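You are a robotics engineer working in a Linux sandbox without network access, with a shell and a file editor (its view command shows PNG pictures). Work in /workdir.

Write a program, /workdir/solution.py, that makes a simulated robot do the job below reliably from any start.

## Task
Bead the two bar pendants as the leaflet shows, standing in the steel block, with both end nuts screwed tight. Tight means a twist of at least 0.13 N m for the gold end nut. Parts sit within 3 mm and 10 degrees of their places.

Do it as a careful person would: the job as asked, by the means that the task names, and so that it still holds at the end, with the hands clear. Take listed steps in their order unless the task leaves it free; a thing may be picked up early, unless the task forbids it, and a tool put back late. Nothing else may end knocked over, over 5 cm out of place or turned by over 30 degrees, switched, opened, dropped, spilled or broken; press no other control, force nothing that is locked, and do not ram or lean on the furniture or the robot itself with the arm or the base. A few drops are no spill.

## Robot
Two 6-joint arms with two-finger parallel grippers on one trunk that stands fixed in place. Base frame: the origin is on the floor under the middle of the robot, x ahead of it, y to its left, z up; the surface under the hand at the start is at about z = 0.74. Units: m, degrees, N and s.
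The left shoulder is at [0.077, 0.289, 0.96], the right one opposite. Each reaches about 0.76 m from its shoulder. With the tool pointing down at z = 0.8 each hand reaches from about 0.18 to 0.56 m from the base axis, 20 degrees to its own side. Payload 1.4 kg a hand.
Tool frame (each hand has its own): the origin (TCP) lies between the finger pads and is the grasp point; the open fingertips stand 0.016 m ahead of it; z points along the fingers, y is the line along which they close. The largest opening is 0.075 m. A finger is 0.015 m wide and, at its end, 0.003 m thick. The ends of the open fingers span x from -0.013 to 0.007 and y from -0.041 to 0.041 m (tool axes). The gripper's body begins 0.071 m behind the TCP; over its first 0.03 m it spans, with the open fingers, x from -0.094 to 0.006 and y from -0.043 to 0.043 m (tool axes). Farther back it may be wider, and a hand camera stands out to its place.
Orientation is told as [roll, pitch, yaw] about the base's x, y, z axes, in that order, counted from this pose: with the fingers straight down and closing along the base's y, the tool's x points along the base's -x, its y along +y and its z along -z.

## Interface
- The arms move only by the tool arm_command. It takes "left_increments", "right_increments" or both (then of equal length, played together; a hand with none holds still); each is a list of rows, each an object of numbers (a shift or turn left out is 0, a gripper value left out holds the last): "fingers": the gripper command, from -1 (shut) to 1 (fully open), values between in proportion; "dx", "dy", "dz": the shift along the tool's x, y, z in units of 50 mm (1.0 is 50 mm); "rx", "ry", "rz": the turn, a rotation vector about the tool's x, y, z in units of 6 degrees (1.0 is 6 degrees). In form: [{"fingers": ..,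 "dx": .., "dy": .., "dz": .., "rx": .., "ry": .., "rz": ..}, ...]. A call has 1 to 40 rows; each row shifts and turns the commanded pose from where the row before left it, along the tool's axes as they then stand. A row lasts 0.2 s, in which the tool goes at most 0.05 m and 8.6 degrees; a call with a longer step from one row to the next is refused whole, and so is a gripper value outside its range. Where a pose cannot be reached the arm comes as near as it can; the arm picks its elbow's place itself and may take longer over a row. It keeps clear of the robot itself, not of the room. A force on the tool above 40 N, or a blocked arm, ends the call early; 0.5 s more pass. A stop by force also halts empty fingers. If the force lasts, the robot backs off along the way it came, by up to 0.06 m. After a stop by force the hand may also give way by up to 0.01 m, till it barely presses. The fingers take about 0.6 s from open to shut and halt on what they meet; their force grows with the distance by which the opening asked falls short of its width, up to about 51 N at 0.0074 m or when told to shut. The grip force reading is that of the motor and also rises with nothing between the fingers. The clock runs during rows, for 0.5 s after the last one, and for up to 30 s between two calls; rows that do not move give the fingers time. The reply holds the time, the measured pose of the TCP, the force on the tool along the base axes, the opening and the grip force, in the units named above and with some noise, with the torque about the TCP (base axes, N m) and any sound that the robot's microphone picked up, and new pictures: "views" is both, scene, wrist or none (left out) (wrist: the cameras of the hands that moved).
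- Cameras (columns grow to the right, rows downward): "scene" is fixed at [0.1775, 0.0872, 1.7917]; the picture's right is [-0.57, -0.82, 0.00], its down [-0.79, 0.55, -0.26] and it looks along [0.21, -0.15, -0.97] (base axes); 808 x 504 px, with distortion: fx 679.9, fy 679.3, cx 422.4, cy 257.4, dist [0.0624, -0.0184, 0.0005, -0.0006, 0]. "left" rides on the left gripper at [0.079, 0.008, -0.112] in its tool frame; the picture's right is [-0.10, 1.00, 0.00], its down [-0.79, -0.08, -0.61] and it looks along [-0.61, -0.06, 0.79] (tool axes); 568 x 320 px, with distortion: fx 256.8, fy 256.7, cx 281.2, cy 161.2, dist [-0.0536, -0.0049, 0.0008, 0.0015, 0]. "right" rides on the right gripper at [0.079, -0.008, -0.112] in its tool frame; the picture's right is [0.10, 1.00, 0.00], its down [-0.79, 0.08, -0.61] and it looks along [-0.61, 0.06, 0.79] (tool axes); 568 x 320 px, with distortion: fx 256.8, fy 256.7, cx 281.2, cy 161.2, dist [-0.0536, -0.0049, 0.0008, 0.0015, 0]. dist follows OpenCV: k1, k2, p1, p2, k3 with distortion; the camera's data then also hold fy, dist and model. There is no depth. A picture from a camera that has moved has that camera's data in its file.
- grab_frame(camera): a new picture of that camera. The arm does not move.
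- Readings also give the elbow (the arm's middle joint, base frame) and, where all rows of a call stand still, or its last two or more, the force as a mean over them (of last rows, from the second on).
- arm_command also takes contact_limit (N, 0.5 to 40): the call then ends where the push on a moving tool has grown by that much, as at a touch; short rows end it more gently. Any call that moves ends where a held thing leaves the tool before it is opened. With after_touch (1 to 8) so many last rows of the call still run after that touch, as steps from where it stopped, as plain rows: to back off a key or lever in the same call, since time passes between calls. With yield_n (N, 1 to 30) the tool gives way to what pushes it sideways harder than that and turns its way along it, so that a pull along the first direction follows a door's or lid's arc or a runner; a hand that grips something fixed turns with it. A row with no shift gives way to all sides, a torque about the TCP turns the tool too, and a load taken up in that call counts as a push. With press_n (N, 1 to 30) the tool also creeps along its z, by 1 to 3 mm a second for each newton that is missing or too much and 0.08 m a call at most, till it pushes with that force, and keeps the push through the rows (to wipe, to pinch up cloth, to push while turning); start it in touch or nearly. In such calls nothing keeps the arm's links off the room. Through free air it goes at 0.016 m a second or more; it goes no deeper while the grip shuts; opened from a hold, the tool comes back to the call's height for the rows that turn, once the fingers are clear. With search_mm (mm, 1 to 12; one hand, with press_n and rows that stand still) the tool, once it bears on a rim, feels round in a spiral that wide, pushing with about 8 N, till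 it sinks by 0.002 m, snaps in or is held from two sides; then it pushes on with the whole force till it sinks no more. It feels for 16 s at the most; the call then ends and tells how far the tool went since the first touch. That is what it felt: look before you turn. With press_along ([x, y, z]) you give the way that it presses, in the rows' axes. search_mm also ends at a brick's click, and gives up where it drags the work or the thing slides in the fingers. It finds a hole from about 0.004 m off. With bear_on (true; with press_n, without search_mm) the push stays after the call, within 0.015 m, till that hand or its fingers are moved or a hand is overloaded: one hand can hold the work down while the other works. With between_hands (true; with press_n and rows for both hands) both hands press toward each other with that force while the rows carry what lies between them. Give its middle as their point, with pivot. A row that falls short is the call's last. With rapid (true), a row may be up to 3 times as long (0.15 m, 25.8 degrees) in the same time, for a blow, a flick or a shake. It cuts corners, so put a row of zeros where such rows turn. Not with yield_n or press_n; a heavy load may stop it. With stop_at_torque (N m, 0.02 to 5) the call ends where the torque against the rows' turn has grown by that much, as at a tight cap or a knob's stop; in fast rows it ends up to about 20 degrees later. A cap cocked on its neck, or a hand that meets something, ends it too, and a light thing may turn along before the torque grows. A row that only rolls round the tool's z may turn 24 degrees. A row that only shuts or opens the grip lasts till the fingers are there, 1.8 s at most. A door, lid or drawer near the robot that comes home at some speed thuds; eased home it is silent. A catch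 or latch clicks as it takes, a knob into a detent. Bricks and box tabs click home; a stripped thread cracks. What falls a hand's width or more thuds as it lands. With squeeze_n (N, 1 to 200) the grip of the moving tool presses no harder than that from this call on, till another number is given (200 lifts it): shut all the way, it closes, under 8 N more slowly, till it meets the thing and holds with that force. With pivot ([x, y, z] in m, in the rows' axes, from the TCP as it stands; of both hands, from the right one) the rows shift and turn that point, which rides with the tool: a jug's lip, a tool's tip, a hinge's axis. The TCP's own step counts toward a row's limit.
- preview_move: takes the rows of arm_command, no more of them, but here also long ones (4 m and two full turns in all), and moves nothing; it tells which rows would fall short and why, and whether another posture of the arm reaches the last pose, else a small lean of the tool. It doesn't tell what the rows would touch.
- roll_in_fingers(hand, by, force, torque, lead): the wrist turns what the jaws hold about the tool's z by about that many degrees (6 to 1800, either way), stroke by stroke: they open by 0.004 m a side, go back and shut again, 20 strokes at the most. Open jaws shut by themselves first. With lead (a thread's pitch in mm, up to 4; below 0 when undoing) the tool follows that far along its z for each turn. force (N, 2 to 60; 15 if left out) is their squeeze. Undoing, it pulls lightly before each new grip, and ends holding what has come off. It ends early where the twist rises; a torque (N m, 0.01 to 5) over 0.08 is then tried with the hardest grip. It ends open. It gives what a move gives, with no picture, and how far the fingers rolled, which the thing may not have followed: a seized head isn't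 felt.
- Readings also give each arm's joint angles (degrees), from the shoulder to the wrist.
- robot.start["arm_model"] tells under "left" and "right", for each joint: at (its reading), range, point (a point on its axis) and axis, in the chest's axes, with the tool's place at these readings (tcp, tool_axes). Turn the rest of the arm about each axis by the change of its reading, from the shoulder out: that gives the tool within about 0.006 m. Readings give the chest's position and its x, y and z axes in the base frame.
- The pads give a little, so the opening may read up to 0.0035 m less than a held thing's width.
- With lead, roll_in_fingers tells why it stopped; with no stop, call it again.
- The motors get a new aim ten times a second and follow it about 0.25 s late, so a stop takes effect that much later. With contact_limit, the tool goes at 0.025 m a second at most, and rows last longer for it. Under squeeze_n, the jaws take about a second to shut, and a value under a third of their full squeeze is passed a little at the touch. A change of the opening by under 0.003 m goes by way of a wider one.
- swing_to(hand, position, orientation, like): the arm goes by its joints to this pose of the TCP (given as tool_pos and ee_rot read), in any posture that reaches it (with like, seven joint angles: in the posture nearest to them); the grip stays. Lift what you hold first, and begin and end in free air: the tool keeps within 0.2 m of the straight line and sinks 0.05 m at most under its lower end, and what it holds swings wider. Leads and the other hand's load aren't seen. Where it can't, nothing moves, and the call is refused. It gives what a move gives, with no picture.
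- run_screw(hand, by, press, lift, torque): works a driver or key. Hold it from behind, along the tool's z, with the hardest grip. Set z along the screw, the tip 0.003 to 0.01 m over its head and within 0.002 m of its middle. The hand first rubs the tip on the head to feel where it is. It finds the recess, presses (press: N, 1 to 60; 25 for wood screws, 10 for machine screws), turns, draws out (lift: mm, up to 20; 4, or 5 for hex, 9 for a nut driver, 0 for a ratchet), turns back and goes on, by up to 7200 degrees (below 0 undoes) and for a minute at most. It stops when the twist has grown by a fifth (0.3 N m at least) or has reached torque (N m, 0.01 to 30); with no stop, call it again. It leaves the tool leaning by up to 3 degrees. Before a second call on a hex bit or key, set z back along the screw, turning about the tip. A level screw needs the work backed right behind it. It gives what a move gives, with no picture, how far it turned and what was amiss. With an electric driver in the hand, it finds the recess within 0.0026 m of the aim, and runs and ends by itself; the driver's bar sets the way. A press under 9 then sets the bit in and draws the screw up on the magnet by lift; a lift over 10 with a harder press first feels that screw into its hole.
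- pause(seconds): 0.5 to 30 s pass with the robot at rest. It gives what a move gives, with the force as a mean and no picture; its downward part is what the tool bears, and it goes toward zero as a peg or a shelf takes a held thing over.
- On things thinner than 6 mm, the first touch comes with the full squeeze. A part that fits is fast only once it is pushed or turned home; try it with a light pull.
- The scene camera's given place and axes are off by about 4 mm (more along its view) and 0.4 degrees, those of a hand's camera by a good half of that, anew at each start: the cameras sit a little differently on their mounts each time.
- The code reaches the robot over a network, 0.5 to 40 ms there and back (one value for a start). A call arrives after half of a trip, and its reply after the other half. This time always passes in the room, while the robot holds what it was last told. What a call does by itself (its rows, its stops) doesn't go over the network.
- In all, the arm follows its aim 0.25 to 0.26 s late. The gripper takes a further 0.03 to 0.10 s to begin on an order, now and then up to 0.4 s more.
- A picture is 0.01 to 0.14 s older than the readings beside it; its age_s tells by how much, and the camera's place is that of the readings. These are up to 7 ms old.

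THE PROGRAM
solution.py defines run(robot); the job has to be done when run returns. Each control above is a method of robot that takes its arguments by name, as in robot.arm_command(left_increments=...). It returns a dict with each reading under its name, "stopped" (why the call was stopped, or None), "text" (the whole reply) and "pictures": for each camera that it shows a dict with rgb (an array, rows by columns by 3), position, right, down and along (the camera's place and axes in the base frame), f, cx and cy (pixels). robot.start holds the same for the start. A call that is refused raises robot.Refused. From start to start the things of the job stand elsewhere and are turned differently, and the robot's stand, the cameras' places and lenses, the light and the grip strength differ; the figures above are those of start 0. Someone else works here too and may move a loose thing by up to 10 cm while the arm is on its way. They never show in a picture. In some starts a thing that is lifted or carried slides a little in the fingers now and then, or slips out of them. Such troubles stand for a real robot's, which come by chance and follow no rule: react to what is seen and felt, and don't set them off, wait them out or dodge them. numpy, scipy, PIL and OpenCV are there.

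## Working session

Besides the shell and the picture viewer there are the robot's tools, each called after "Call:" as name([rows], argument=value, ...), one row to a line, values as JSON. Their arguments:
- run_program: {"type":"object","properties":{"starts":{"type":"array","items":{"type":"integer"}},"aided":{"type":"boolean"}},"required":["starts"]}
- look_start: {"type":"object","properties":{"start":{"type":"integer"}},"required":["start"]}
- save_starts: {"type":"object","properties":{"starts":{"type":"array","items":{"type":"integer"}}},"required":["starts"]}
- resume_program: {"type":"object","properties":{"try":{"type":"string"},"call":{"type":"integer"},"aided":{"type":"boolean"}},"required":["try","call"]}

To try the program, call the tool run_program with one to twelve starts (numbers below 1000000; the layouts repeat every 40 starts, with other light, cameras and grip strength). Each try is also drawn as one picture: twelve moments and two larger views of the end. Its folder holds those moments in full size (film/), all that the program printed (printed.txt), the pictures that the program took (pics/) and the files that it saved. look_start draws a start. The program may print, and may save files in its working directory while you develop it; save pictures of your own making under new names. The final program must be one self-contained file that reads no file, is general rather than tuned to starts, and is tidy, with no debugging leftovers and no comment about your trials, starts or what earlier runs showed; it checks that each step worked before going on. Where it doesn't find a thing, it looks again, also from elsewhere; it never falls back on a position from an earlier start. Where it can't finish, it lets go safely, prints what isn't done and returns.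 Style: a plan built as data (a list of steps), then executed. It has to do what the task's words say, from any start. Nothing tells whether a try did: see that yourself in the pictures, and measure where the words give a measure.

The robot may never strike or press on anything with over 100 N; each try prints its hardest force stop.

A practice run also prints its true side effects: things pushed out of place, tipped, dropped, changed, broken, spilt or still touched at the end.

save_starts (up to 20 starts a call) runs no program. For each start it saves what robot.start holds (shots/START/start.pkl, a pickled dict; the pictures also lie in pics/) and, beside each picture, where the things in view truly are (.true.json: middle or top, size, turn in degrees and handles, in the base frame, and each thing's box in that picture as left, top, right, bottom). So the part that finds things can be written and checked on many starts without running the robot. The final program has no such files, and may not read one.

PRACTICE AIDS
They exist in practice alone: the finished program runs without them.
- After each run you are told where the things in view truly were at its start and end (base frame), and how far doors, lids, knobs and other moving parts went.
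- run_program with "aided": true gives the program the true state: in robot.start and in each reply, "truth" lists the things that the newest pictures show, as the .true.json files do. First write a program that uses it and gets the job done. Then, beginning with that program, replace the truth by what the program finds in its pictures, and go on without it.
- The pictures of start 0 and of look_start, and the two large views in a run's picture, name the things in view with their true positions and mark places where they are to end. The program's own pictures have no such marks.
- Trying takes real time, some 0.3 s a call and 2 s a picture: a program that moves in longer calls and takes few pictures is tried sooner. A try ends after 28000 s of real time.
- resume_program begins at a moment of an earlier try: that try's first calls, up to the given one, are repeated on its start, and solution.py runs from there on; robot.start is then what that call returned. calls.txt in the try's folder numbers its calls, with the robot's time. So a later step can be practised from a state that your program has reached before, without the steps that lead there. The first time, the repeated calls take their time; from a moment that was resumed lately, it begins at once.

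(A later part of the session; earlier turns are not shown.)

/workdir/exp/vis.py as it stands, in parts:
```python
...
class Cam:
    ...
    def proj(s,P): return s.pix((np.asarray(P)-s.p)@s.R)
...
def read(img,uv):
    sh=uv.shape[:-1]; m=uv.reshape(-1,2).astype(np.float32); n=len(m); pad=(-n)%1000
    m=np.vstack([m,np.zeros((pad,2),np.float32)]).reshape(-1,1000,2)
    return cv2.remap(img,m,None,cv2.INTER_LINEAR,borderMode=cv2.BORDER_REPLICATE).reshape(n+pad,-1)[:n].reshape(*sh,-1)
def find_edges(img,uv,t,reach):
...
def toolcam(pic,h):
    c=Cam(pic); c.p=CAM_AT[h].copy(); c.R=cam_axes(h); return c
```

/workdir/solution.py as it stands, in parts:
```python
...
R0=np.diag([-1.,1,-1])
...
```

View /workdir/tmp/a.png

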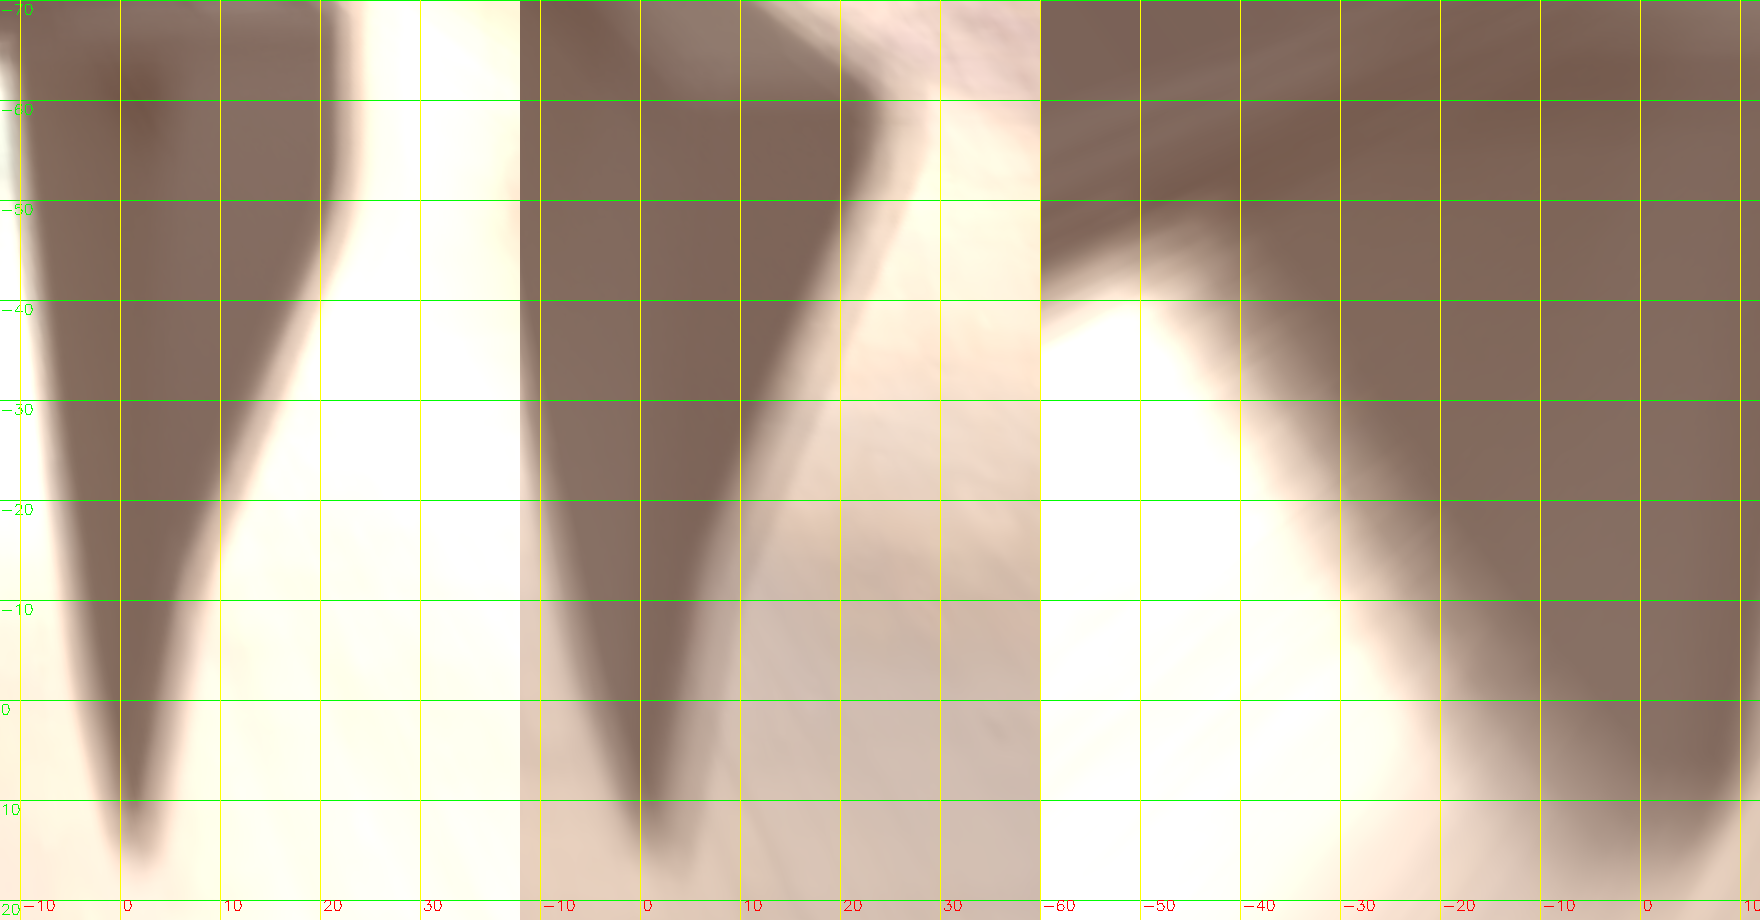

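```bash
cd /workdir; cat > tmp/t.py <<'E'
for f in('base','kin','vis'): exec(open(f'exp/{f}.py').read())
np.set_printoptions(precision=2,suppress=True,linewidth=190)
ZO=np.array([13,6,0,-8,-12,-16,-28,-42.]);ZI=np.array([10,4,-4,-20,-34.])
G0=np.r_[[7]*8,np.interp(-ZO,[-14,0,13,46],[3.2,5.2,7.7,21]),np.interp(-ZI,[-14,0,20,40],[-8,-19,-33,-45]),[0]*5,7,16,1.3]
zo=np.arange(13,-42,-1.5);zi=np.arange(10,-34,-1.5)
def pts(G,w):
    o=np.c_[np.interp(-zo,-ZO,G[:8]),np.interp(-zo,-ZO,G[8:16]),zo]; i=np.c_[np.interp(-zi,-ZI,G[16:21]),np.interp(-zi,-ZI,G[21:26]),zi]
    e=np.array([[G[26],G[28]+d,G[27]] for d in(-.3,0,.3)])
    P=np.vstack([o,i,e]); T=np.vstack([-np.gradient(o,axis=0),np.gradient(i,axis=0),[[0,-1,0]]*3])
    P=(P+[0,w*500,0])*1e-3
    return np.vstack([P,P*[1,-1,1]]),np.vstack([T,-T*[1,-1,1]])*1e-4
data={}
for s in range(40):
    d=pickle.load(open(f'shots/{s}/start.pkl','rb'))
    for h in('left','right'): data[s,h]=[(toolcam(d['pictures'][h],h),.0751)]
for s,h,r,*_ in pickle.load(open('tmp/fits2.pkl','rb')): data[s,h].append((toolcam(r['pictures'][h],h),r[h+'_opening']))
lin=lambda c:((c.rgb/140.)**1.3/1.3).astype(np.float32)
def mv(c,d):
    c2=copy.copy(c); R=Rot.from_rotvec(d[3:]*1e-3).as_matrix(); c2.p=R@c.p+d[:3]*1e-3; c2.R=R@c.R; return c2
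G=G0.copy(); D={k:np.zeros(6) for k in data}; NG=len(G)
for reach in (9,7,5,4,3,2,2,2):
    H=np.diag(1/np.r_[[1]*8,[2]*8,[3]*5,[.7]*5,1,.3,1]**2); g=H@(G-G0); st={}; rs=[]
    for k,lst in data.items():
        A=np.zeros((NG+6,)*2);b=np.zeros(NG+6)
        for c0,w in lst:
            c=mv(c0,D[k]); P,T=pts(G,w); uv=c.proj(P); t=c.proj(P+T)-uv; t/=np.linalg.norm(t,axis=1)[:,None]
            q,n,gg=find_edges(lin(c),uv,t,reach); r=((uv-q)*n).sum(1); wt=np.clip((gg-.02)/.05,0,1)/(1+(r/(reach/5))**2)**2/.6**2
            if w<.01: wt[np.tile(np.r_[[False]*len(zo),[True]*(len(zi)+3)],2)]=0
            J=np.stack([((mv(c0,D[k]+e[NG:]*.01).proj(pts(G+e[:NG]*.01,w)[0])-uv)*n).sum(1)/.01 for e in np.eye(NG+6)],1)
            A+=J.T@(wt[:,None]*J); b+=J.T@(wt*r); rs.append(r[wt>.1])
        pr=np.diag(1/np.array([2,2,2,8,8,8.])**2); Di=np.linalg.inv(A[NG:,NG:]+pr); bb=b[NG:]+pr@D[k]
        H+=A[:NG,:NG]-A[:NG,NG:]@Di@A[NG:,:NG]; g+=b[:NG]-A[:NG,NG:]@Di@bb; st[k]=(Di,A[NG:,:NG],bb)
    dx=-np.linalg.solve(H,g)*(reach<8); G+=dx
    for k,(Di,A,b) in st.items(): D[k]-=Di@(b+A@dx)
    print(reach,np.median(abs(np.hstack(rs))))
print(G[:8],G[8:16],G[16:21],G[21:26],G[26:],sep='\n')
for h in('left','right'):
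    a=np.array([v for k,v in D.items() if k[1]==h]); print(h,a.mean(0),a.std(0))
for k in D:
    if k[0] in(0,2,5): print(k,D[k])
E
time python3 tmp/t.py
```

```text
9 1.2159843444824048
7 0.33108681440352283
5 0.1041093394160222
4 0.074456885457058
3 0.07191582024096985
2 0.07096846401692242
2 0.07014574110509937
2 0.06960701197387012
[6.62 6.57 6.55 6.56 6.71 6.78 6.78 6.76]
[ 3.22  4.49  5.55  6.96  7.67  9.18 14.2  20.06]
[ -9.8  -15.24 -22.37 -36.98 -49.19]
[0.12 0.08 0.45 1.46 2.22]
[ 6.17 15.96  1.3 ]
left [ 0.51  0.28  0.08 -0.93 -0.55 -0.08] [1.72 1.36 2.32 1.72 1.86 2.01]
right [-0.05 -0.06 -0.03 -1.82  0.42 -0.93] [1.73 1.26 2.54 3.94 3.41 2.14]
(0, 'left') [-1.12  2.33  3.72 -0.21 -0.48  3.38]
(0, 'right') [ 0.58 -0.52 -0.88 -1.52 -4.1   4.49]
(2, 'left') [ 0.91 -0.79  1.76 -1.67  2.41 -1.58]
(2, 'right') [ 2.68  0.84 -1.43  1.01  4.44  3.35]
(5, 'left') [ 1.96  0.81 -4.5  -0.31  2.88 -0.65]
(5, 'right') [ 1.93 -0.24 -3.77 -1.93  1.17  1.29]
real	0m39.756s
user	0m35.010s
sys	0m4.877s
```

```bash
cd /workdir; df -h . | tail -1; free -g | head -2; mkdir -p src dev
cat > src/00_head.py <<'E'
"""Bead two bar pendants, standing in the steel block, and screw their end nuts tight."""
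import copy

import cv2
import numpy as np
from scipy.spatial.transform import Rotation

UP = np.array([0.0, 0.0, 1.0])
HANDS = ("left", "right")


class Trouble(Exception):
    """A step did not work."""
E
cat > src/10_geometry.py <<'E'
# ---------------------------------------------------------------- geometry

DOWN = np.diag([-1.0, 1.0, -1.0])


def rot_x(a):
    c, s = np.cos(a), np.sin(a)
    return np.array([[1, 0, 0], [0, c, -s], [0, s, c]])


def rot_y(a):
    c, s = np.cos(a), np.sin(a)
    return np.array([[c, 0, s], [0, 1, 0], [-s, 0, c]])


def rot_z(a):
    c, s = np.cos(a), np.sin(a)
    return np.array([[c, -s, 0], [s, c, 0], [0, 0, 1]])


def rot(vector):
    return cv2.Rodrigues(np.array(vector, float))[0]


def rot_vector(matrix):
    return Rotation.from_matrix(matrix).as_rotvec()


def norm(v):
    return np.linalg.norm(v, axis=-1)


def unit(v):
    return np.asarray(v) / np.maximum(norm(v), 1e-12)[..., None]


def flat(v):
    return np.asarray(v) * [1, 1, 0]


def angle_between(a, b):
    return np.degrees(np.arccos(np.clip(unit(a) @ unit(b), -1, 1)))


def turn_between(a, b):
    """The least rotation that takes direction a to direction b."""
    return rot(unit(np.cross(a, b)) * np.radians(angle_between(a, b)))


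def attitude(yaw, lean):
    """Tool axes with the camera facing along yaw and the fingers leaning that way (degrees)."""
    return rot_z(np.radians(yaw)) @ rot_y(-np.radians(lean)) @ DOWN


def between(a, b, t):
    """The pose a fraction t of the way from pose a to pose b."""
    return a[0] + t * (b[0] - a[0]), rot(t * rot_vector(b[1] @ a[1].T)) @ a[1]


# ---------------------------------------------------------------- kinematics

BASE = {"left": np.array([0.06, 0.3, 0.96]), "right": np.array([0.06, -0.3, 0.96])}
SHOULDER = np.array([0.02, 0, 0])
UPPER_ARM = np.array([0, 0, 0.264])
FOREARM = np.array([0.245, 0, 0.06])
WRIST = np.array([0, 0, -0.074])
WRIST_TO_TCP = np.array([0.044, 0, 0.1663])
JOINT_SIGNS = {"left": np.array([-1, 1, 1, 1, 1, 1]), "right": np.array([1, 1, 1, 1, -1, -1])}
JOINT_ZEROS = np.array([0, 0, 90, 90, 90, 0])
JOINT_LOW = np.radians([-140, -88, -70, -178, -88, -118])
JOINT_HIGH = np.radians([140, 118, 85, -2, 88, 118])


def chain(hand, q):
    """Places of shoulder, elbow, forearm's end, wrist and TCP; the wrist's and the tool's axes."""
    turn = rot_z(q[0])
    shoulder = BASE[hand] + turn @ SHOULDER
    elbow = shoulder + turn @ rot_y(q[1]) @ UPPER_ARM
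    fore = elbow + turn @ rot_y(q[1] + q[2]) @ FOREARM
    wrist_axes = turn @ rot_y(q[1] + q[2] + q[3])
    wrist = fore + wrist_axes @ WRIST
    axes = wrist_axes @ rot_x(q[4]) @ rot_z(q[5]) @ DOWN
    return np.array([shoulder, elbow, fore, wrist, wrist + axes @ WRIST_TO_TCP]), wrist_axes, axes


def forward(hand, q):
    points, _, axes = chain(hand, q)
    return points[4], axes


def inverse(hand, pose):
    """Joint angles for a pose; out of reach, the elbow comes out straight, beyond its limit."""
    wrist = pose[0] - pose[1] @ WRIST_TO_TCP - BASE[hand]
    turn = np.arctan2(wrist[1], wrist[0])
    m = rot_z(-turn) @ pose[1] @ DOWN
    pitch = np.arctan2(m[0, 2], m[2, 2])
    end = rot_z(-turn) @ wrist - rot_y(pitch) @ WRIST - SHOULDER
    a, b = norm(UPPER_ARM), norm(FOREARM)
    bend = np.arccos(np.clip((end @ end - a * a - b * b) / (2 * a * b), -1, 1))
    lift = np.arctan2(end[0], end[2]) - np.arctan2(b * np.sin(bend), a + b * np.cos(bend))
    elbow = bend - np.arctan2(FOREARM[0], FOREARM[2])
    return np.array([turn, lift, elbow, pitch - lift - elbow,
                     np.arcsin(np.clip(-m[1, 2], -1, 1)), np.arctan2(m[1, 0], m[1, 1])])


def jacobian(hand, q):
    """Shift and turn of the tool for each joint."""
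    points, wrist_axes, axes = chain(hand, q)
    side = wrist_axes[:, 1]
    spins = np.array([UP, side, side, side, wrist_axes[:, 0], -axes[:, 2]])
    pivots = np.array([BASE[hand], *points[:4], points[3]])
    return np.vstack([np.cross(spins, points[4] - pivots).T, spins.T])


def gravity_load(hand, q):
    """Rough torque of the arm's own weight on joints 2 to 5 (N m)."""
    points, wrist_axes, axes = chain(hand, q)
    centres = np.vstack([(points[:3] + points[1:4]) / 2, points[3] + 0.07 * axes[:, 2]])
    weights = np.array([12.0, 10.0, 8.0, 8.0])
    levers = [weights[i:] @ (centres[i:] - points[i]) for i in range(4)]
    spins = [wrist_axes[:, 1]] * 3 + [wrist_axes[:, 0]]
    return np.array([v[0] * s[1] - v[1] * s[0] for v, s in zip(levers, spins)])
E
cat > src/20_camera.py <<'E'
# ---------------------------------------------------------------- pictures

class View:
    """A picture with its camera's lens and pose."""

    def __init__(self, picture):
        self.rgb = picture["rgb"]
        self.light = ((self.rgb / 140.0) ** 1.3 / 1.3).astype(np.float32)
        self.p = np.array(picture["position"], float)
        u, _, v = np.linalg.svd(np.array([picture["right"], picture["down"], picture["along"]]).T)
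        self.R = u @ v
        self.f = np.array([picture["f"], picture.get("fy", picture["f"])])
        self.c = np.array([picture["cx"], picture["cy"]])
        self.dist = np.array(picture.get("dist", np.zeros(5)), float)
        self.hidden = np.zeros(self.rgb.shape[:2], bool)

    def at(self, p, R):
        view = copy.copy(self)
        view.p, view.R = p, R
        return view

    def nudged(self, d):
        return self.at(self.p + d[:3], rot(d[3:6]) @ self.R)

    def pixels(self, local):
        z = np.maximum(local[..., 2], 1e-3)
        x, y = np.clip(local[..., 0] / z, -1.7, 1.7), np.clip(local[..., 1] / z, -1.2, 1.2)
        k, r = self.dist, x * x + y * y
        g = 1 + k[0] * r + k[1] * r * r
        return np.stack([x * g + 2 * k[2] * x * y + k[3] * (r + 2 * x * x),
                         y * g + k[2] * (r + 2 * y * y) + 2 * k[3] * x * y], -1) * self.f + self.c

    def project(self, points):
        return self.pixels((points - self.p) @ self.R)

    def depth(self, points):
        return (points - self.p) @ self.R[:, 2]

    def rays(self, uv):
        uv = np.asarray(uv, float)
        lens = np.array([[self.f[0], 0, self.c[0]], [0, self.f[1], self.c[1]], [0, 0, 1]])
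        xy = cv2.undistortPoints(uv.reshape(-1, 1, 2), lens, self.dist).reshape(uv.shape)
        return unit(np.concatenate([xy, np.ones_like(xy[..., :1])], -1)) @ self.R.T

    def on_level(self, uv, z):
        rays = self.rays(uv)
        return self.p + rays * ((z - self.p[2]) / np.minimum(rays[..., 2], -1e-3))[..., None]

    def shows(self, points, margin=4):
        """Whether points lie in the picture and are not behind the hand."""
        uv = self.project(points)
        size = np.array(self.hidden.shape[::-1])
        inside = ((uv > margin) & (uv < size - 1 - margin)).all(-1) & (self.depth(points) > 0.03)
        at = np.clip(uv, 0, size - 1).round().astype(int)
        return inside & ~self.hidden[at[..., 1], at[..., 0]]


def sample(image, uv):
    """Bilinear values of an image at pixel places of any shape."""
    places = uv.reshape(-1, 2).astype(np.float32)
    n = len(places)
    padded = np.vstack([places, np.zeros((1000 - n % 1000, 2), np.float32)])
    values = cv2.remap(image, padded.reshape(-1, 1000, 2), None, cv2.INTER_LINEAR,
                       borderMode=cv2.BORDER_REPLICATE)
    values = values.reshape(len(padded), -1)
    return values[:n].reshape(*uv.shape[:-1], values.shape[1])


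def find_edges(image, uv, along, reach):
    """For each expected edge point: the edge found across it, the normal and a weight."""
    normal = along[:, ::-1] * [-1, 1]
    steps = np.arange(-reach - 1.5, reach + 1.6, 0.5)
    line = uv[:, None] + steps[:, None] * normal[:, None]
    profile = sum(sample(image, line + side * along[:, None]) for side in (-1.2, 0, 1.2)) / 3
    slope = profile[:, 4:] + profile[:, 3:-1] - profile[:, 1:-3] - profile[:, :-4]
    steps = steps[2:-2]
    strength = np.sqrt(slope.mean(2) ** 2 + 4 * slope.var(2)) / 3
    middle = strength[:, 1:-1]
    score = ((middle >= strength[:, 2:]) & (middle > strength[:, :-2])) * np.sqrt(middle)
    score = score * np.exp(-(steps[1:-1] / reach) ** 2)
    best, rows = score.argmax(1) + 1, np.arange(len(uv))
    a, b, c = (strength[rows, best + i] for i in (-1, 0, 1))
    offset = steps[best] + np.clip(0.25 * (a - c) / np.minimum(a - 2 * b + c, -1e-6), -0.5, 0.5)
    contrast = b / (profile.mean((1, 2)) + 0.1) * (score.max(1) > 0)
    return uv + offset[:, None] * normal, normal, np.clip((contrast - 0.008) / 0.03, 0, 1)


def fit_edges(image, outline, prior, reaches, bias=0.15):
    """Fit a model's parameters, as changes from their expected values, to a picture's edges.

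    outline(d) picks the edge points seen at parameters d; it returns a function that gives their
    pixels for any parameters, their directions in the picture, and the edge that each is on.
    Returns the parameters, the picture's information on them, which points fit, and their edges.
    """
    d, held = np.zeros(len(prior)), np.linalg.inv(prior)
    for reach in reaches:
        pixels, along, edge = outline(d)
        if len(edge) < 4:
            return d, np.zeros_like(prior), np.zeros(len(edge), bool), edge
        uv = pixels(d)
        found, normal, trust = find_edges(image, uv, along, reach)
        slopes = np.stack([((pixels(d + 1e-5 * e) - uv) * normal).sum(1) / 1e-5
                           for e in np.eye(len(d))], 1)
        miss = ((uv - found) * normal).sum(1) - slopes @ d
        for narrowing in (2.5, 3.5, 5, 7):
            scale = max(0.45, reach / narrowing)
            weight = trust / (1 + ((miss + slopes @ d) / scale) ** 2) ** 2 / 0.4 ** 2
            weight /= 1 + 0.5 * bias ** 2 * np.bincount(edge, weight)[edge]
            information = slopes.T @ (weight[:, None] * slopes)
            d = -np.linalg.solve(information + held, slopes.T @ (weight * miss))
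    return d, information, (abs(miss + slopes @ d) < 0.8) & (trust > 0.2), edge


# ---------------------------------------------------------------- the hand in its own camera

FINGER_OUTER = np.array([[6.6, 3.22, 13], [6.6, 4.49, 6], [6.55, 5.55, 0], [6.56, 6.96, -8],
                         [6.7, 7.67, -12], [6.8, 9.18, -16], [6.8, 14.2, -28],
                         [6.76, 20.06, -42]]) / 1000
FINGER_INNER = np.array([[-49.2, 2.22, -34], [-37, 1.46, -20], [-22.4, 0.45, -4],
                         [-15.24, 0.08, 4], [-9.8, 0.12, 10]]) / 1000
FINGER_END = np.array([[6.17, 1.0, 15.96], [6.17, 1.6, 15.96]]) / 1000
FINGER_SECTIONS = [(16, -6, 2.6), (-12, -30, 7.7), (-50, -68, 23), (-80, -90, 25)]
MAX_OPENING = 0.0755


def nominal_mount(hand):
    """The camera's pose in the tool frame."""
    s = 1 if hand == "left" else -1
    along = unit([-0.6088, -0.0595 * s, 0.7911])
    down = unit(np.cross(along, [-0.0973 * s, 0.9952, 0]))
    return np.array([0.0796, 0.0078 * s, -0.1122]), np.array([np.cross(down, along), down, along]).T


def hand_hulls(opening):
    """Convex pieces of fingers and gripper body in the tool frame."""
    hulls = [np.array([[x, y, z] for x in (0.007, -0.094) for y in (-0.045, 0.045)
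                       for z in (-0.066, -0.105)])]
    for side in (-1, 1):
        rings = [[[x / 1000, side * (opening / 2 + y / 1000), z / 1000]
                  for x in (6.7, far) for y in (0, thick)] for z, far, thick in FINGER_SECTIONS]
        hulls += [np.array(a + b) for a, b in zip(rings, rings[1:])]
    return hulls


def cover(view, hulls, grow):
    """Mask of the pixels that convex pieces cover."""
    mask = np.zeros(view.rgb.shape[:2], np.uint8)
    for hull in hulls:
        corners = cv2.convexHull((view.project(hull) * 8).round().astype(np.int32))
        cv2.fillConvexPoly(mask, corners, 1, shift=3)
    return cv2.dilate(mask, cv2.getStructuringElement(cv2.MORPH_ELLIPSE, (2 * grow + 1,) * 2)) > 0


def fit_mount(view, opening, prior, reaches):
    """Correct a view, posed in the tool frame, by the outline of the empty fingers."""
    points, ahead, edges = [], [], []
    for side in (-1, 1):
        for line, count in ((FINGER_OUTER, 36), (FINGER_INNER, 24), (FINGER_END, 3)):
            line = (line + [0, opening / 2, 0]) * [1, side, 1]
            run = np.r_[0, np.cumsum(norm(np.diff(line, axis=0)))]
            along = np.array([np.interp(np.linspace(0, run[-1], count), run, c) for c in line.T]).T
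            points.append(along)
            ahead.append(along + 1e-4 * unit(np.gradient(along, axis=0)))
            edges.append(np.full(count, len(edges)))
    points, ahead, edges = np.vstack(points), np.vstack(ahead), np.hstack(edges)

    def pixels(d):
        return view.nudged(d).project(points)

    def outline(d):
        return pixels, unit(view.nudged(d).project(ahead) - pixels(d)), edges

    return fit_edges(view.light, outline, prior, reaches)
E
cat > src/30_fixtures.py <<'E'
# ---------------------------------------------------------------- board, block and stand

TABLE_Z, BOARD_Z, STAND_Z, BLOCK_Z = 0.74, 0.75, 0.7642, 0.776
BOARD_HALF = np.array([0.11, 0.31])
STAND_HALF = np.array([0.016, 0.05])
BLOCK_HALF = np.array([0.032, 0.065])
SLOT_HALF = np.array([0.0024, 0.0065])
STAND_ON_BOARD = np.array([0.05, -0.2003, 0])
BLOCK_ON_BOARD = np.array([0.01, 0, 0])
SLOT_Y = {"left": 0.035, "right": -0.035}
CORNERS = np.array([[-1, -1], [1, -1], [1, 1], [-1, 1]])


class Box:
    """An upright box; place is (x, y, yaw)."""

    def __init__(self, place, half, foot, top):
        self.place, self.half, self.foot, self.top = np.array(place, float), half, foot, top
        self.R = rot_z(place[2])

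    def point(self, local):
        return flat(self.place) + np.asarray(local) @ self.R.T

    def local(self, points):
        return (points - flat(self.place)) @ self.R

    def part(self, offset, half, foot, top):
        return Box(self.point(offset) + UP * (self.place[2] + offset[2]) - UP * offset[2],
                   half, foot, top)

    def corners(self, z):
        return self.point(np.c_[CORNERS * self.half, np.full(4, z)])

    def outside(self, points):
        """Level distance from the footprint; below zero inside it."""
        beyond = abs(self.local(points)[..., :2]) - self.half
        return norm(np.maximum(beyond, 0)) + np.minimum(beyond.max(-1), 0)

    def edges(self, eye):
        """The edges that show from a place."""
        foot, top = self.corners(self.foot), self.corners(self.top)
        facing = [np.cross(top[(i + 1) % 4] - top[i], UP) @ (eye - top[i]) > 0 for i in range(4)]
        edges = [(top[i], top[(i + 1) % 4]) for i in range(4)]
        if self.foot < self.top:
            edges += [(foot[i], foot[(i + 1) % 4]) for i in range(4) if facing[i]]
            edges += [(foot[i], top[i]) for i in range(4) if facing[i] != facing[i - 1]]
        return edges

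    def hides(self, points, eye, margin=0.002):
        start = self.local(points)
        way = self.local(eye) - start + 1e-9
        a = (np.r_[-self.half, self.foot] - margin - start) / way
        b = (np.r_[self.half, self.top] + margin - start) / way
        enter, leave = np.minimum(a, b).max(-1), np.maximum(a, b).min(-1)
        return (enter < leave) & (leave > 0)


class Fixtures:
    """The board with the bars' stand on it, and the block."""

    def __init__(self, board, block=None):
        self.board = Box(board, BOARD_HALF, TABLE_Z + 0.0003, BOARD_Z - 0.0003)
        self.stand = self.board.part(STAND_ON_BOARD, STAND_HALF, BOARD_Z + 0.0007, STAND_Z)
        if block is None:
            block = self.board.part(BLOCK_ON_BOARD, BLOCK_HALF, 0, 0).place
        self.block = Box(block, BLOCK_HALF, BOARD_Z + 0.0007, BLOCK_Z)
        self.slots = {side: self.block.part([0, y, 0], SLOT_HALF, BLOCK_Z, BLOCK_Z)
                      for side, y in SLOT_Y.items()}

    def ground(self, points):
        """Height of the surface at these places."""
        z = np.full(np.shape(points)[:-1], TABLE_Z)
        for box, top in ((self.board, BOARD_Z), (self.stand, STAND_Z), (self.block, BLOCK_Z)):
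            z = np.where(box.outside(points) < 0, top, z)
        return z

    def edge_points(self, view, empty_slots=(), gap=4):
        """Points on the edges that a view shows: places, directions, edge numbers, on-block flags."""
        boxes = [self.board, self.stand, self.block] + [self.slots[s] for s in empty_slots]
        t = np.linspace(0, 1, 100)
        points, ahead, numbers, on_block = [], [], [], []
        for k, box in enumerate(boxes):
            for i, (a, b) in enumerate(box.edges(view.p)):
                line = a + t[:, None] * (b - a)
                steps = norm(np.diff(view.project(line), axis=0)) * (view.depth(line[1:]) > 0.03)
                run = np.r_[0, np.cumsum(steps)]
                if run[-1] < 6:
                    continue
                n = max(1, int((run[-1] - 4) / gap))
                share = np.interp(2 + (np.arange(n) + 0.5) / n * (run[-1] - 4), run, t)
                line = a + share[:, None] * (b - a)
                seen = view.shows(line)
                for other in (self.stand, self.block):
                    if other is not box and k < 3:
                        seen &= ~other.hides(line, view.p)
                points.append(line[seen])
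                ahead.append(line[seen] + 1e-4 * unit(b - a))
                numbers.append(np.full(seen.sum(), 20 * k + i))
                on_block.append(np.full(seen.sum(), k >= 2))
        if not points:
            return np.zeros((0, 3)), np.zeros((0, 2)), np.zeros(0, int), np.zeros(0, bool)
        points = np.vstack(points)
        along = unit(view.project(np.vstack(ahead)) - view.project(points))
        return points, along, np.hstack(numbers), np.hstack(on_block)


def edge_field(view, blur=1.5):
    """The picture's gradient, nearly of unit length on any clear edge."""
    grey = cv2.GaussianBlur(np.log(view.rgb.astype(np.float32) + 20).mean(2), (0, 0), blur)
    field = np.dstack([cv2.Sobel(grey, cv2.CV_32F, 1, 0), cv2.Sobel(grey, cv2.CV_32F, 0, 1)]) / 8
    field *= ~view.hidden[..., None]
    field[[0, -1]] = field[:, [0, -1]] = 0
    return field / (norm(field)[..., None] + 0.006)


def edge_support(field, uv, along):
    gradient = sample(field, uv)
    return (gradient ** 2).sum(-1) - 2 * (gradient * along).sum(-1) ** 2


def rough_turn(view, fixtures, span=32):
    """The turn of the camera that best lays the fixtures' edges on the picture's."""
    whole = copy.copy(view)
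    whole.hidden = np.zeros_like(view.hidden)
    points, along, _, on_block = fixtures.edge_points(whole, gap=6)
    field, steps = edge_field(view), np.arange(-span, span + 1, 2.0) / view.f[0]
    best, turn = -np.inf, np.zeros(3)
    for roll in np.radians([-4.5, -3, -1.5, 0, 1.5, 3, 4.5]):
        turns = np.array([[a, b, roll] for a in steps for b in steps])
        uv = view.pixels((points - view.p) @ view.R @ Rotation.from_rotvec(turns).as_matrix())
        score = edge_support(field, uv, along) @ (1.0 + on_block)
        if score.max() > best:
            best, turn = score.max(), turns[score.argmax()]
    return view.R @ turn


def fit_fixtures(view, fixtures, prior, reaches, empty_slots=(), start=np.zeros(9)):
    """Fit the camera's pose (six numbers) and the block's place (three) to a picture."""
    def outline(d):
        now = Fixtures(fixtures.board.place, fixtures.block.place + start[6:] + d[6:])
        points, along, edge, on_block = now.edge_points(view.nudged(start + d), empty_slots)
        in_block = now.block.local(points[on_block])

        def pixels(e):
            place = fixtures.block.place + start[6:] + e[6:]
            points[on_block] = flat(place) + in_block @ rot_z(place[2]).T
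            return view.nudged(start + e).project(points)

        return pixels, along, edge

    d, information, fits, edge = fit_edges(view.light, outline, prior, reaches)
    return start + d, information, fits, edge
E
cat > src/40_arm.py <<'E'
# ---------------------------------------------------------------- where the hands truly are

class Calibration:
    """Kalman estimate of both arms' errors and of the block's place, refined by every picture."""

    OFFSET, SAG, PLAY, LOCAL = slice(0, 6), slice(6, 10), slice(10, 16), slice(16, 22)
    TOOL, ROOT, SIZE = slice(22, 28), slice(28, 34), 34
    SPREAD = np.r_[np.radians([1.5, 3, 3, 3, 2, 1] + [0.25, 0.3, 0.4, 0.7] + [0.06] * 6 + [0.1] * 6),
                   [0.002] * 3, np.radians([0.7] * 3), [0.008] * 3, np.radians([0.5] * 3)]

    def __init__(self, board, block):
        arm = np.zeros(self.SIZE)
        arm[self.SAG], arm[self.PLAY] = np.radians(0.15), np.radians(-0.08)
        self.board = board
        self.x = np.r_[arm, arm, block]
        self.P = np.diag(np.r_[self.SPREAD, self.SPREAD, 0.002, 0.002, 0.015] ** 2)
        self.index = {hand: np.arange(self.SIZE) + i * self.SIZE for i, hand in enumerate(HANDS)}
        self.seen_at = {}

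    def fixtures(self):
        return Fixtures(self.board, self.x[-3:])

    def bend(self, hand, q, play, e):
        return (e[self.OFFSET] + e[self.LOCAL] + e[self.PLAY] * play
                + np.r_[0, e[self.SAG] * gravity_load(hand, q), 0])

    def true_pose(self, hand, q, play, e=None):
        e = self.x[self.index[hand]] if e is None else e
        p, R = forward(hand, q + self.bend(hand, q, play, e))
        tool, root = e[self.TOOL], e[self.ROOT]
        tip = rot(root[3:])
        return BASE[hand] + root[:3] + tip @ (p + R @ tool[:3] - BASE[hand]), tip @ R @ rot(tool[3:])

    def joints_for(self, hand, pose, play=0.0):
        """The joint readings at which the tool truly has this pose."""
        e = self.x[self.index[hand]]
        tool, root = e[self.TOOL], e[self.ROOT]
        tip = rot(root[3:]).T
        R = tip @ pose[1] @ rot(tool[3:]).T
        q = inverse(hand, (BASE[hand] + tip @ (pose[0] - root[:3] - BASE[hand]) - R @ tool[:3], R))
        return q - self.bend(hand, q - self.bend(hand, q, play, e), play, e)

    def forget(self, hand, q):
        """The local part of the error fades as the arm leaves the place of its last picture."""
        moved = norm(q - self.seen_at.get(hand, q))
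        self.seen_at[hand] = q
        keep = 0.97 * np.exp(-moved / 0.3)
        i = self.index[hand][self.LOCAL]
        self.x[i] *= keep
        self.P[i] *= keep
        self.P[:, i] *= keep
        self.P[i, i] += (1 - keep ** 2) * self.SPREAD[self.LOCAL] ** 2

    def camera_pose(self, arm, e=None):
        p, R = self.true_pose(arm.hand, arm.q, arm.play, e)
        return p + R @ arm.mount[0], R @ arm.mount[1]

    def locate(self, arm, view, empty_slots):
        """Pose a hand's picture by the fixtures in it, and learn from it. Tells if they fitted."""
        index = self.index[arm.hand]
        self.forget(arm.hand, arm.q)
        view.p, view.R = self.camera_pose(arm)
        slopes = np.zeros((9, len(self.x)))
        slopes[6:, -3:] = np.eye(3)
        for i, step in zip(index, 1e-5 * np.eye(self.SIZE)):
            p, R = self.camera_pose(arm, self.x[index] + step)
            spin = R @ view.R.T
            slopes[:6, i] = np.r_[p - view.p, spin[2, 1], spin[0, 2], spin[1, 0]] / 1e-5
        prior = slopes @ self.P @ slopes.T
        fixtures = self.fixtures()
        doubt = np.sqrt(np.trace(prior[3:6, 3:6])) * view.f[0]
        result = None
        if doubt < 6:
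            result = fit_fixtures(view, fixtures, prior, (5, 3, 2, 2), empty_slots)
        if result is None or result[2].sum() < 0.6 * len(result[2]):
            turn = rough_turn(view, fixtures, 32 if doubt > 6 else 12)
            loose = prior + np.diag([0.003] * 3 + [0.02] * 3 + [0] * 3) ** 2
            result = fit_fixtures(view, fixtures, loose, (8, 6, 4, 3, 2, 2), empty_slots,
                                  np.r_[0, 0, 0, turn, 0, 0, 0])
        d, information, fits, edge = result
        view.fits, view.edge = fits, edge
        if fits.sum() < max(25, 0.55 * len(fits)):
            return False
        gain = self.P @ slopes.T @ np.linalg.solve(np.eye(9) + information @ prior, information)
        if doubt < 6:
            self.x += self.P @ slopes.T @ np.linalg.solve(prior, d)
        else:
            self.x += gain @ d
        self.P -= gain @ slopes @ self.P
        self.P = (self.P + self.P.T) / 2
        view.p, view.R = self.camera_pose(arm)
        return True


# ---------------------------------------------------------------- moving an arm

class Arm:
    """One arm, moved to true poses, with the friction of its joints fed forward."""

    FRICTION = np.radians([0.3, 0.72, 0.45, 0.25, 0.45, 0.35])
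    STIFFNESS = np.array([80.0, 80, 80, 10, 10, 10])
    PLAY_WIDTH = np.radians(0.1)

    def __init__(self, robot, hand, calibration):
        self.robot, self.hand, self.calibration = robot, hand, calibration
        self.mount = nominal_mount(hand)
        self.mount_doubt = np.diag([0.002, 0.0015, 0.0025] + [0.004] * 3) ** 2
        self.lag = {1: self.FRICTION.copy(), -1: -self.FRICTION}
        self.q, self.play = None, np.zeros(6)
        self.read(robot.start)
        self.aim = None

    def read(self, reply):
        """Take over the readings; joint angles and tool pose together give finer joint angles."""
        hand = self.hand
        coarse = np.delete(reply[hand + "_joint angles"], 2)
        coarse = np.radians(coarse - JOINT_ZEROS) * JOINT_SIGNS[hand]
        turn = Rotation.from_euler("xyz", reply[hand + "_ee_rot"], degrees=True).as_matrix()
        p, R = forward(hand, coarse)
        weight = np.array([10.0] * 3 + [1.0] * 3)
        miss = np.r_[reply[hand + "_tool_pos"] - p, rot_vector(turn @ DOWN @ R.T)] * weight
        slopes = jacobian(hand, coarse) * weight[:, None]
        q = coarse + np.linalg.solve(slopes.T @ slopes + np.eye(6), slopes.T @ miss)
        if self.q is not None:
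            self.play = np.clip(self.play + (q - self.q) / self.PLAY_WIDTH, -1, 1)
        self.q, self.reply = q, reply
        self.opening = reply[hand + "_opening"]

    @property
    def pose(self):
        return self.calibration.true_pose(self.hand, self.q, self.play)

    def room(self, pose):
        """Degrees left to the nearest joint limit at a pose."""
        q = self.calibration.joints_for(self.hand, pose)
        straight = inverse(self.hand, pose)[2]
        return np.degrees(min((q - JOINT_LOW).min(), (JOINT_HIGH - q).min(), straight - JOINT_LOW[2]))

    def bearing(self, point):
        way = point - BASE[self.hand]
        return np.degrees(np.arctan2(way[1], way[0]))

    def anchor(self):
        """In free air: give the motors an aim that is known."""
        self.aim = forward(self.hand, self.q)
        angles = Rotation.from_matrix(self.aim[1] @ DOWN).as_euler("xyz", degrees=True)
        self.read(self.robot.swing_to(hand=self.hand, position=self.aim[0].tolist(),
                                      orientation=angles.tolist()))
        self.anchored = True

    def row_to(self, q):
        """Rows that take the motors' aim to these joint angles."""
        goal = forward(self.hand, q)
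        start = self.aim
        n = int(max(norm(goal[0] - start[0]) / 0.048, norm(rot_vector(goal[1] @ start[1].T)) / 0.145)) + 1
        rows = []
        for i in range(n):
            p, R = between(start, goal, (i + 1) / n)
            values = np.r_[(p - self.aim[0]) @ self.aim[1] / 0.05,
                           np.degrees(rot_vector(self.aim[1].T @ R)) / 6]
            rows.append(dict(zip(("dx", "dy", "dz", "rx", "ry", "rz"), values.tolist())))
            self.aim = p, R
        return rows

    def send(self, rows, look=False, **options):
        """Play rows; tells whether all of them ran."""
        if look:
            rows = rows + [{"dx": 0.0}]
        for first in range(0, len(rows), 40):
            views = "wrist" if look and first + 40 >= len(rows) else "none"
            reply = self.robot.arm_command(**{self.hand + "_increments": rows[first:first + 40]},
                                           views=views, **options)
            self.read(reply)
            if reply["stopped"] or "as far as the arm can" in reply["text"]:
                self.aim, self.anchored = forward(self.hand, self.q), False
                return False
        return True

    def follow(self, poses, step=0.03, turn=6.0, opening=None, push=None, look=False, **options):
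        """Move the tool along straight lines through true poses, pushing with a force at the end."""
        hand, model = self.hand, self.calibration
        path, last = [], self.pose
        for pose in poses:
            angle = np.degrees(norm(rot_vector(pose[1] @ last[1].T)))
            n = int(max(norm(pose[0] - last[0]) / step, angle / turn)) + 1
            path += [between(last, pose, (i + 1) / n) for i in range(n)]
            last = pose
        slack = model.x[model.index[hand]][model.PLAY]
        link, rows = self.q + slack * self.play, []
        centre, width = (self.lag[1] + self.lag[-1]) / 2, (self.lag[1] - self.lag[-1]) / 2
        way, travel = np.zeros(6), np.zeros(6)
        for i, pose in enumerate(path):
            goal = model.joints_for(hand, pose)
            change, link = goal - link, goal
            travel = np.where(change * travel > 0, travel + change, change)
            way = np.clip(travel / np.radians(0.04), -1, 1)
            if i == 0:
                rows += self.row_to(self.q + centre + 0.7 * width * way)
            aim = goal - slack * way + centre + width * way
            if push is not None and i == len(path) - 1:
                aim = aim + jacobian(hand, goal)[:3].T @ push / self.STIFFNESS
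            rows += self.row_to(aim)
        if opening is not None:
            rows[0]["fingers"] = float(np.clip(2 * opening / MAX_OPENING - 1, -1, 1))
        done = self.send(rows, look, **options)
        self.last_aim, self.last_travel = aim, travel
        return done

    def learn_friction(self):
        """After a move through free air: note how far each joint stayed behind its aim."""
        behind = self.last_aim - self.q
        for sign in (1, -1):
            moved = (sign * self.last_travel > np.radians(0.5)) & (abs(behind) < np.radians(2.5))
            self.lag[sign] += 0.15 * moved * (behind - self.lag[sign])

    def go(self, *poses, **options):
        """Move through free air."""
        if not self.follow(poses, **options):
            raise Trouble(f"the {self.hand} arm was stopped on its way")
        if self.anchored:
            self.learn_friction()

    def fingers(self, opening, look=False, **options):
        value = float(np.clip(2 * opening / MAX_OPENING - 1, -1, 1))
        self.send([{"fingers": value}, {"dx": 0.0}], look, **options)

    def picture(self):
        """The newest picture, posed in the tool frame, with the hand marked."""
        pictures = self.reply.get("pictures") or {}
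        if self.hand not in pictures:
            pictures = self.robot.grab_frame(camera=self.hand)["pictures"]
        view = View(pictures[self.hand]).at(*self.mount)
        view.hidden = cover(view, hand_hulls(self.opening), 4)
        return view

    def learn_mount(self):
        """Find where the camera sits from a picture of the open, empty fingers."""
        view = self.picture()
        first = np.trace(self.mount_doubt[:3, :3]) > 0.002 ** 2
        d, information, fits, _ = fit_mount(view, self.opening, self.mount_doubt,
                                            (10, 8, 6, 4, 3, 2, 2) if first else (3, 2, 2))
        if fits.mean() > 0.7:
            view = view.nudged(d)
            self.mount = view.p, view.R
            self.mount_doubt = np.linalg.inv(np.linalg.inv(self.mount_doubt) + information)
        return fits.mean() > 0.7
E
cat > dev/tail.py <<'E'


# ================================================================ development harness
import pickle as _pickle, os as _os, traceback as _tb
np.set_printoptions(precision=2, suppress=True, linewidth=190)


def _pack(r):
    r = dict(r)
    if r.get('pictures'):
        r['pictures'] = {k: dict(v, rgb=cv2.imencode('.png', v['rgb'])[1]) for k, v in r['pictures'].items()}
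    return r


def _unpack(r):
    r = dict(r)
    if r.get('pictures'):
        r['pictures'] = {k: dict(v, rgb=cv2.imdecode(v['rgb'], 1)) for k, v in r['pictures'].items()}
    return r


class ReplayEnd(BaseException):
    pass


class Tape:
    """Records calls; replays the first `upto` calls of an old tape before going live."""
    def __init__(s, robot, old=None, upto=None):
        s.robot = robot; s.old = _pickle.load(open(old, 'rb')) if old else None
        s.upto = (len(s.old) - 1 if upto is None else upto) if old else 0
        s.Refused = robot.Refused if robot else type('Refused', (Exception,), {})
        s.start = _unpack(s.old[0][2]) if old else robot.start
        s.log = [('start', {}, _pack(s.start))]; s.truth = s.start.get('truth'); s.pics = 0

    @property
    def n(s): return len(s.log) - 1

    def __getattr__(s, name):
        def call(**kw):
            i = len(s.log)
            if i <= s.upto:
                if s.old[i][0] != name: raise ReplayEnd(f'diverged at {i}: {name} for {s.old[i][0]}')
                s.log.append(s.old[i]); r = _unpack(s.old[i][2])
            elif s.robot is None: raise ReplayEnd('end of tape')
            else:
                r = getattr(s.robot, name)(**kw); s.log.append((name, kw, _pack(r)))
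            if r.get('truth'): s.truth = r['truth']
            s.pics += len(r.get('pictures') or {})
            return r
        return call


def run(robot):
    global TAPE
    TAPE = Tape(robot, *RESUME)
    try:
        MAIN(TAPE)
    except Exception:
        print(_tb.format_exc())
    finally:
        _pickle.dump(TAPE.log, open('tape.pkl', 'wb'))
        print('calls', TAPE.n, 'pictures', TAPE.pics)
E
cat > dev/build.py <<'E'
"""build.py [final] | [experiment.py] [tape upto]"""
import sys,glob
def source(): return '\n\n'.join(open(f).read().rstrip('\n')+'\n' for f in sorted(glob.glob('/workdir/src/*.py')))
if __name__=='__main__':
    a=sys.argv[1:]; s=source()
    if a[:1]!=['final']:
        if a and a[0].endswith('.py'): s+='\n\n'+open(a.pop(0)).read()
        s+='\nMAIN = run\nRESUME = %r\n'%((a[0],int(a[1])) if a else (),)+open('/workdir/dev/tail.py').read()
    compile(s,'solution.py','exec'); open('/workdir/solution.py','w').write(s)
E
cat > dev/lib.py <<'E'
import sys,glob,pickle
sys.path.insert(0,'/workdir/dev')
for _f in sorted(glob.glob('/workdir/src/*.py')): exec(compile(open(_f).read(),_f,'exec'))
_main=globals().get('run')
exec(open('/workdir/dev/tail.py').read())
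run=_main
def last_run(start=None): return sorted(glob.glob('/workdir/runs/*_start%s'%('*' if start is None else start)))[-1]
def load_tape(d): return [(n,k,_unpack(r)) for n,k,r in pickle.load(open(d+'/tape.pkl','rb'))]
def crop(rgb,uv,h=40,S=4,flip=False):
    M=np.float32([[1/S,0,uv[0]-h+.5/S],[0,1/S,uv[1]-h+.5/S]])
    im=cv2.warpAffine(np.ascontiguousarray(rgb[...,::-1]),M,(2*h*S,2*h*S),flags=cv2.INTER_CUBIC|cv2.WARP_INVERSE_MAP)
    return im[::-1,::-1].copy() if flip else im
def sheet(ims,n,name='/workdir/tmp/a.png'):
    ims=list(ims)+[ims[0]*0]*(-len(ims)%n); cv2.imwrite(name,np.vstack([np.hstack(ims[i:i+n]) for i in range(0,len(ims),n)]))
def label(im,t): cv2.putText(im,str(t),(3,14),0,.45,(0,255,0),1,cv2.LINE_AA); return im
E
cat > exp/common.py <<'E'
PARK={'left':np.array([0.22,0.42,0.97]),'right':np.array([0.22,-0.42,0.97])}
def truth(name): return [t for t in TAPE.truth if name in t['name']]
def setup(robot,hands=HANDS):
    global cal,arms
    B=np.array(truth('board')[0]['centre'])*[1,1,0]
    cal=Calibration(B,B+BLOCK_ON_BOARD); arms={h:Arm(robot,h,cal) for h in HANDS}
    for h,a in arms.items():
        a.learn_mount(); a.anchor(); a.go((PARK[h],attitude(a.bearing(PARK[h]),5)))
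    for h in hands:
        a=arms[h]; s=1 if h=='left' else -1
        for off,dy,ln,op in (([-.09,.12*s,.93],0,15,.04),([-.06,0,.90],-25,25,.02),([-.03,.05*s,.88],30,25,.03)):
            p=B+off; a.go((p,attitude(a.bearing(p)+dy,ln)),opening=op,look=True); ok=a.learn_mount(); look(a,f'cal {ok}')
        a.go((PARK[h],attitude(a.bearing(PARK[h]),5)))
    return B
def look(a,tag='',slots=()):
    v=a.picture(); p0,R0=a.pose; ok=cal.locate(a,v,slots); p,R=a.pose
    print(TAPE.n,tag,a.hand[0],ok,f'{v.fits.sum()}/{len(v.fits)}','pos',p*1e3,'jump',(p-p0)*1e3,np.degrees(rot_vector(R@R0.T)),'op %.1f'%(a.opening*1e3))
    return v
def state(a,tag=''):
    r=a.reply;h=a.hand
    print(TAPE.n,tag,'pos',a.pose[0]*1e3,'F',r[h+'_force'],'M',r[h+'_moment'],'op %.1f'%(a.opening*1e3),r[h+'_grip_force'],r['stopped'] or '',*[l for l in r['text'].split('\n') if not l.startswith(('t:','left_','right_','chest','left joints','right joints'))])
E
cat > exp/e4.py <<'E'
def run(robot):
    B=setup(robot); a=arms['right']; l=arms['left']; rng=np.random.default_rng(0)
    p0=B+[.01,-.035,.85]; R=attitude(a.bearing(p0),25)
    a.go((p0+[0,0,.06],R)); a.go((p0,R),look=True); look(a)
    for i in range(16):
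        p=p0+rng.normal(0,1,3)*(.002 if i<8 else .0007); a.go((p,R),step=.003,look=True); print('   miss',(a.pose[0]-p)*1e3,end=' '); look(a)
    print(np.degrees(a.lag[1]),np.degrees(a.lag[-1]),np.degrees(cal.x[cal.index['right']][cal.PLAY]),cal.x[-3:]*1e3)
    bar=B+[.05,-.17,.7675]; R=attitude(22,22); G=np.array([.001,0,.0125])
    p=bar-R@G
    a.go((p0+[0,0,.04],R),(p+[0,0,.09],R),opening=.03); a.go((p+[0,0,.025],R),step=.015,look=True); look(a,'over')
    a.go((p+[0,0,.001],R),step=.005,look=True); look(a,'at')
    a.fingers(0,look=True,squeeze_n=30); state(a,'shut'); look(a)
    for dz in(.003,.008,.016,.03):
        a.follow([(p+[0,0,dz],R)],step=.003); state(a,'lift'); 
    a.go((p+[0,0,.1],R),look=True); look(a,'up'); print(truth('bar'))
    p=np.array([.36,-.04,.93]); a.go((p,attitude(0,22)),look=True); look(a,'show')
    for q,yaw,ln in (([.375,.0,.895],-90,55),([.335,-.03,.86],-90,60),([.33,-.02,.87],-60,55)):
        l.go((np.array(q),attitude(yaw,ln)),opening=.075,look=True); look(l,'side')
    l.go((np.array([.3,.2,.95]),attitude(-30,20)))
E
cat exp/common.py exp/e4.py > tmp/e.py; python3 dev/build.py tmp/e.py
```

```text
/dev/vda        252G  1.9G   80G   3% /
               total        used        free      shared  buff/cache   available
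Mem:               3           0           3           0           0           3
```

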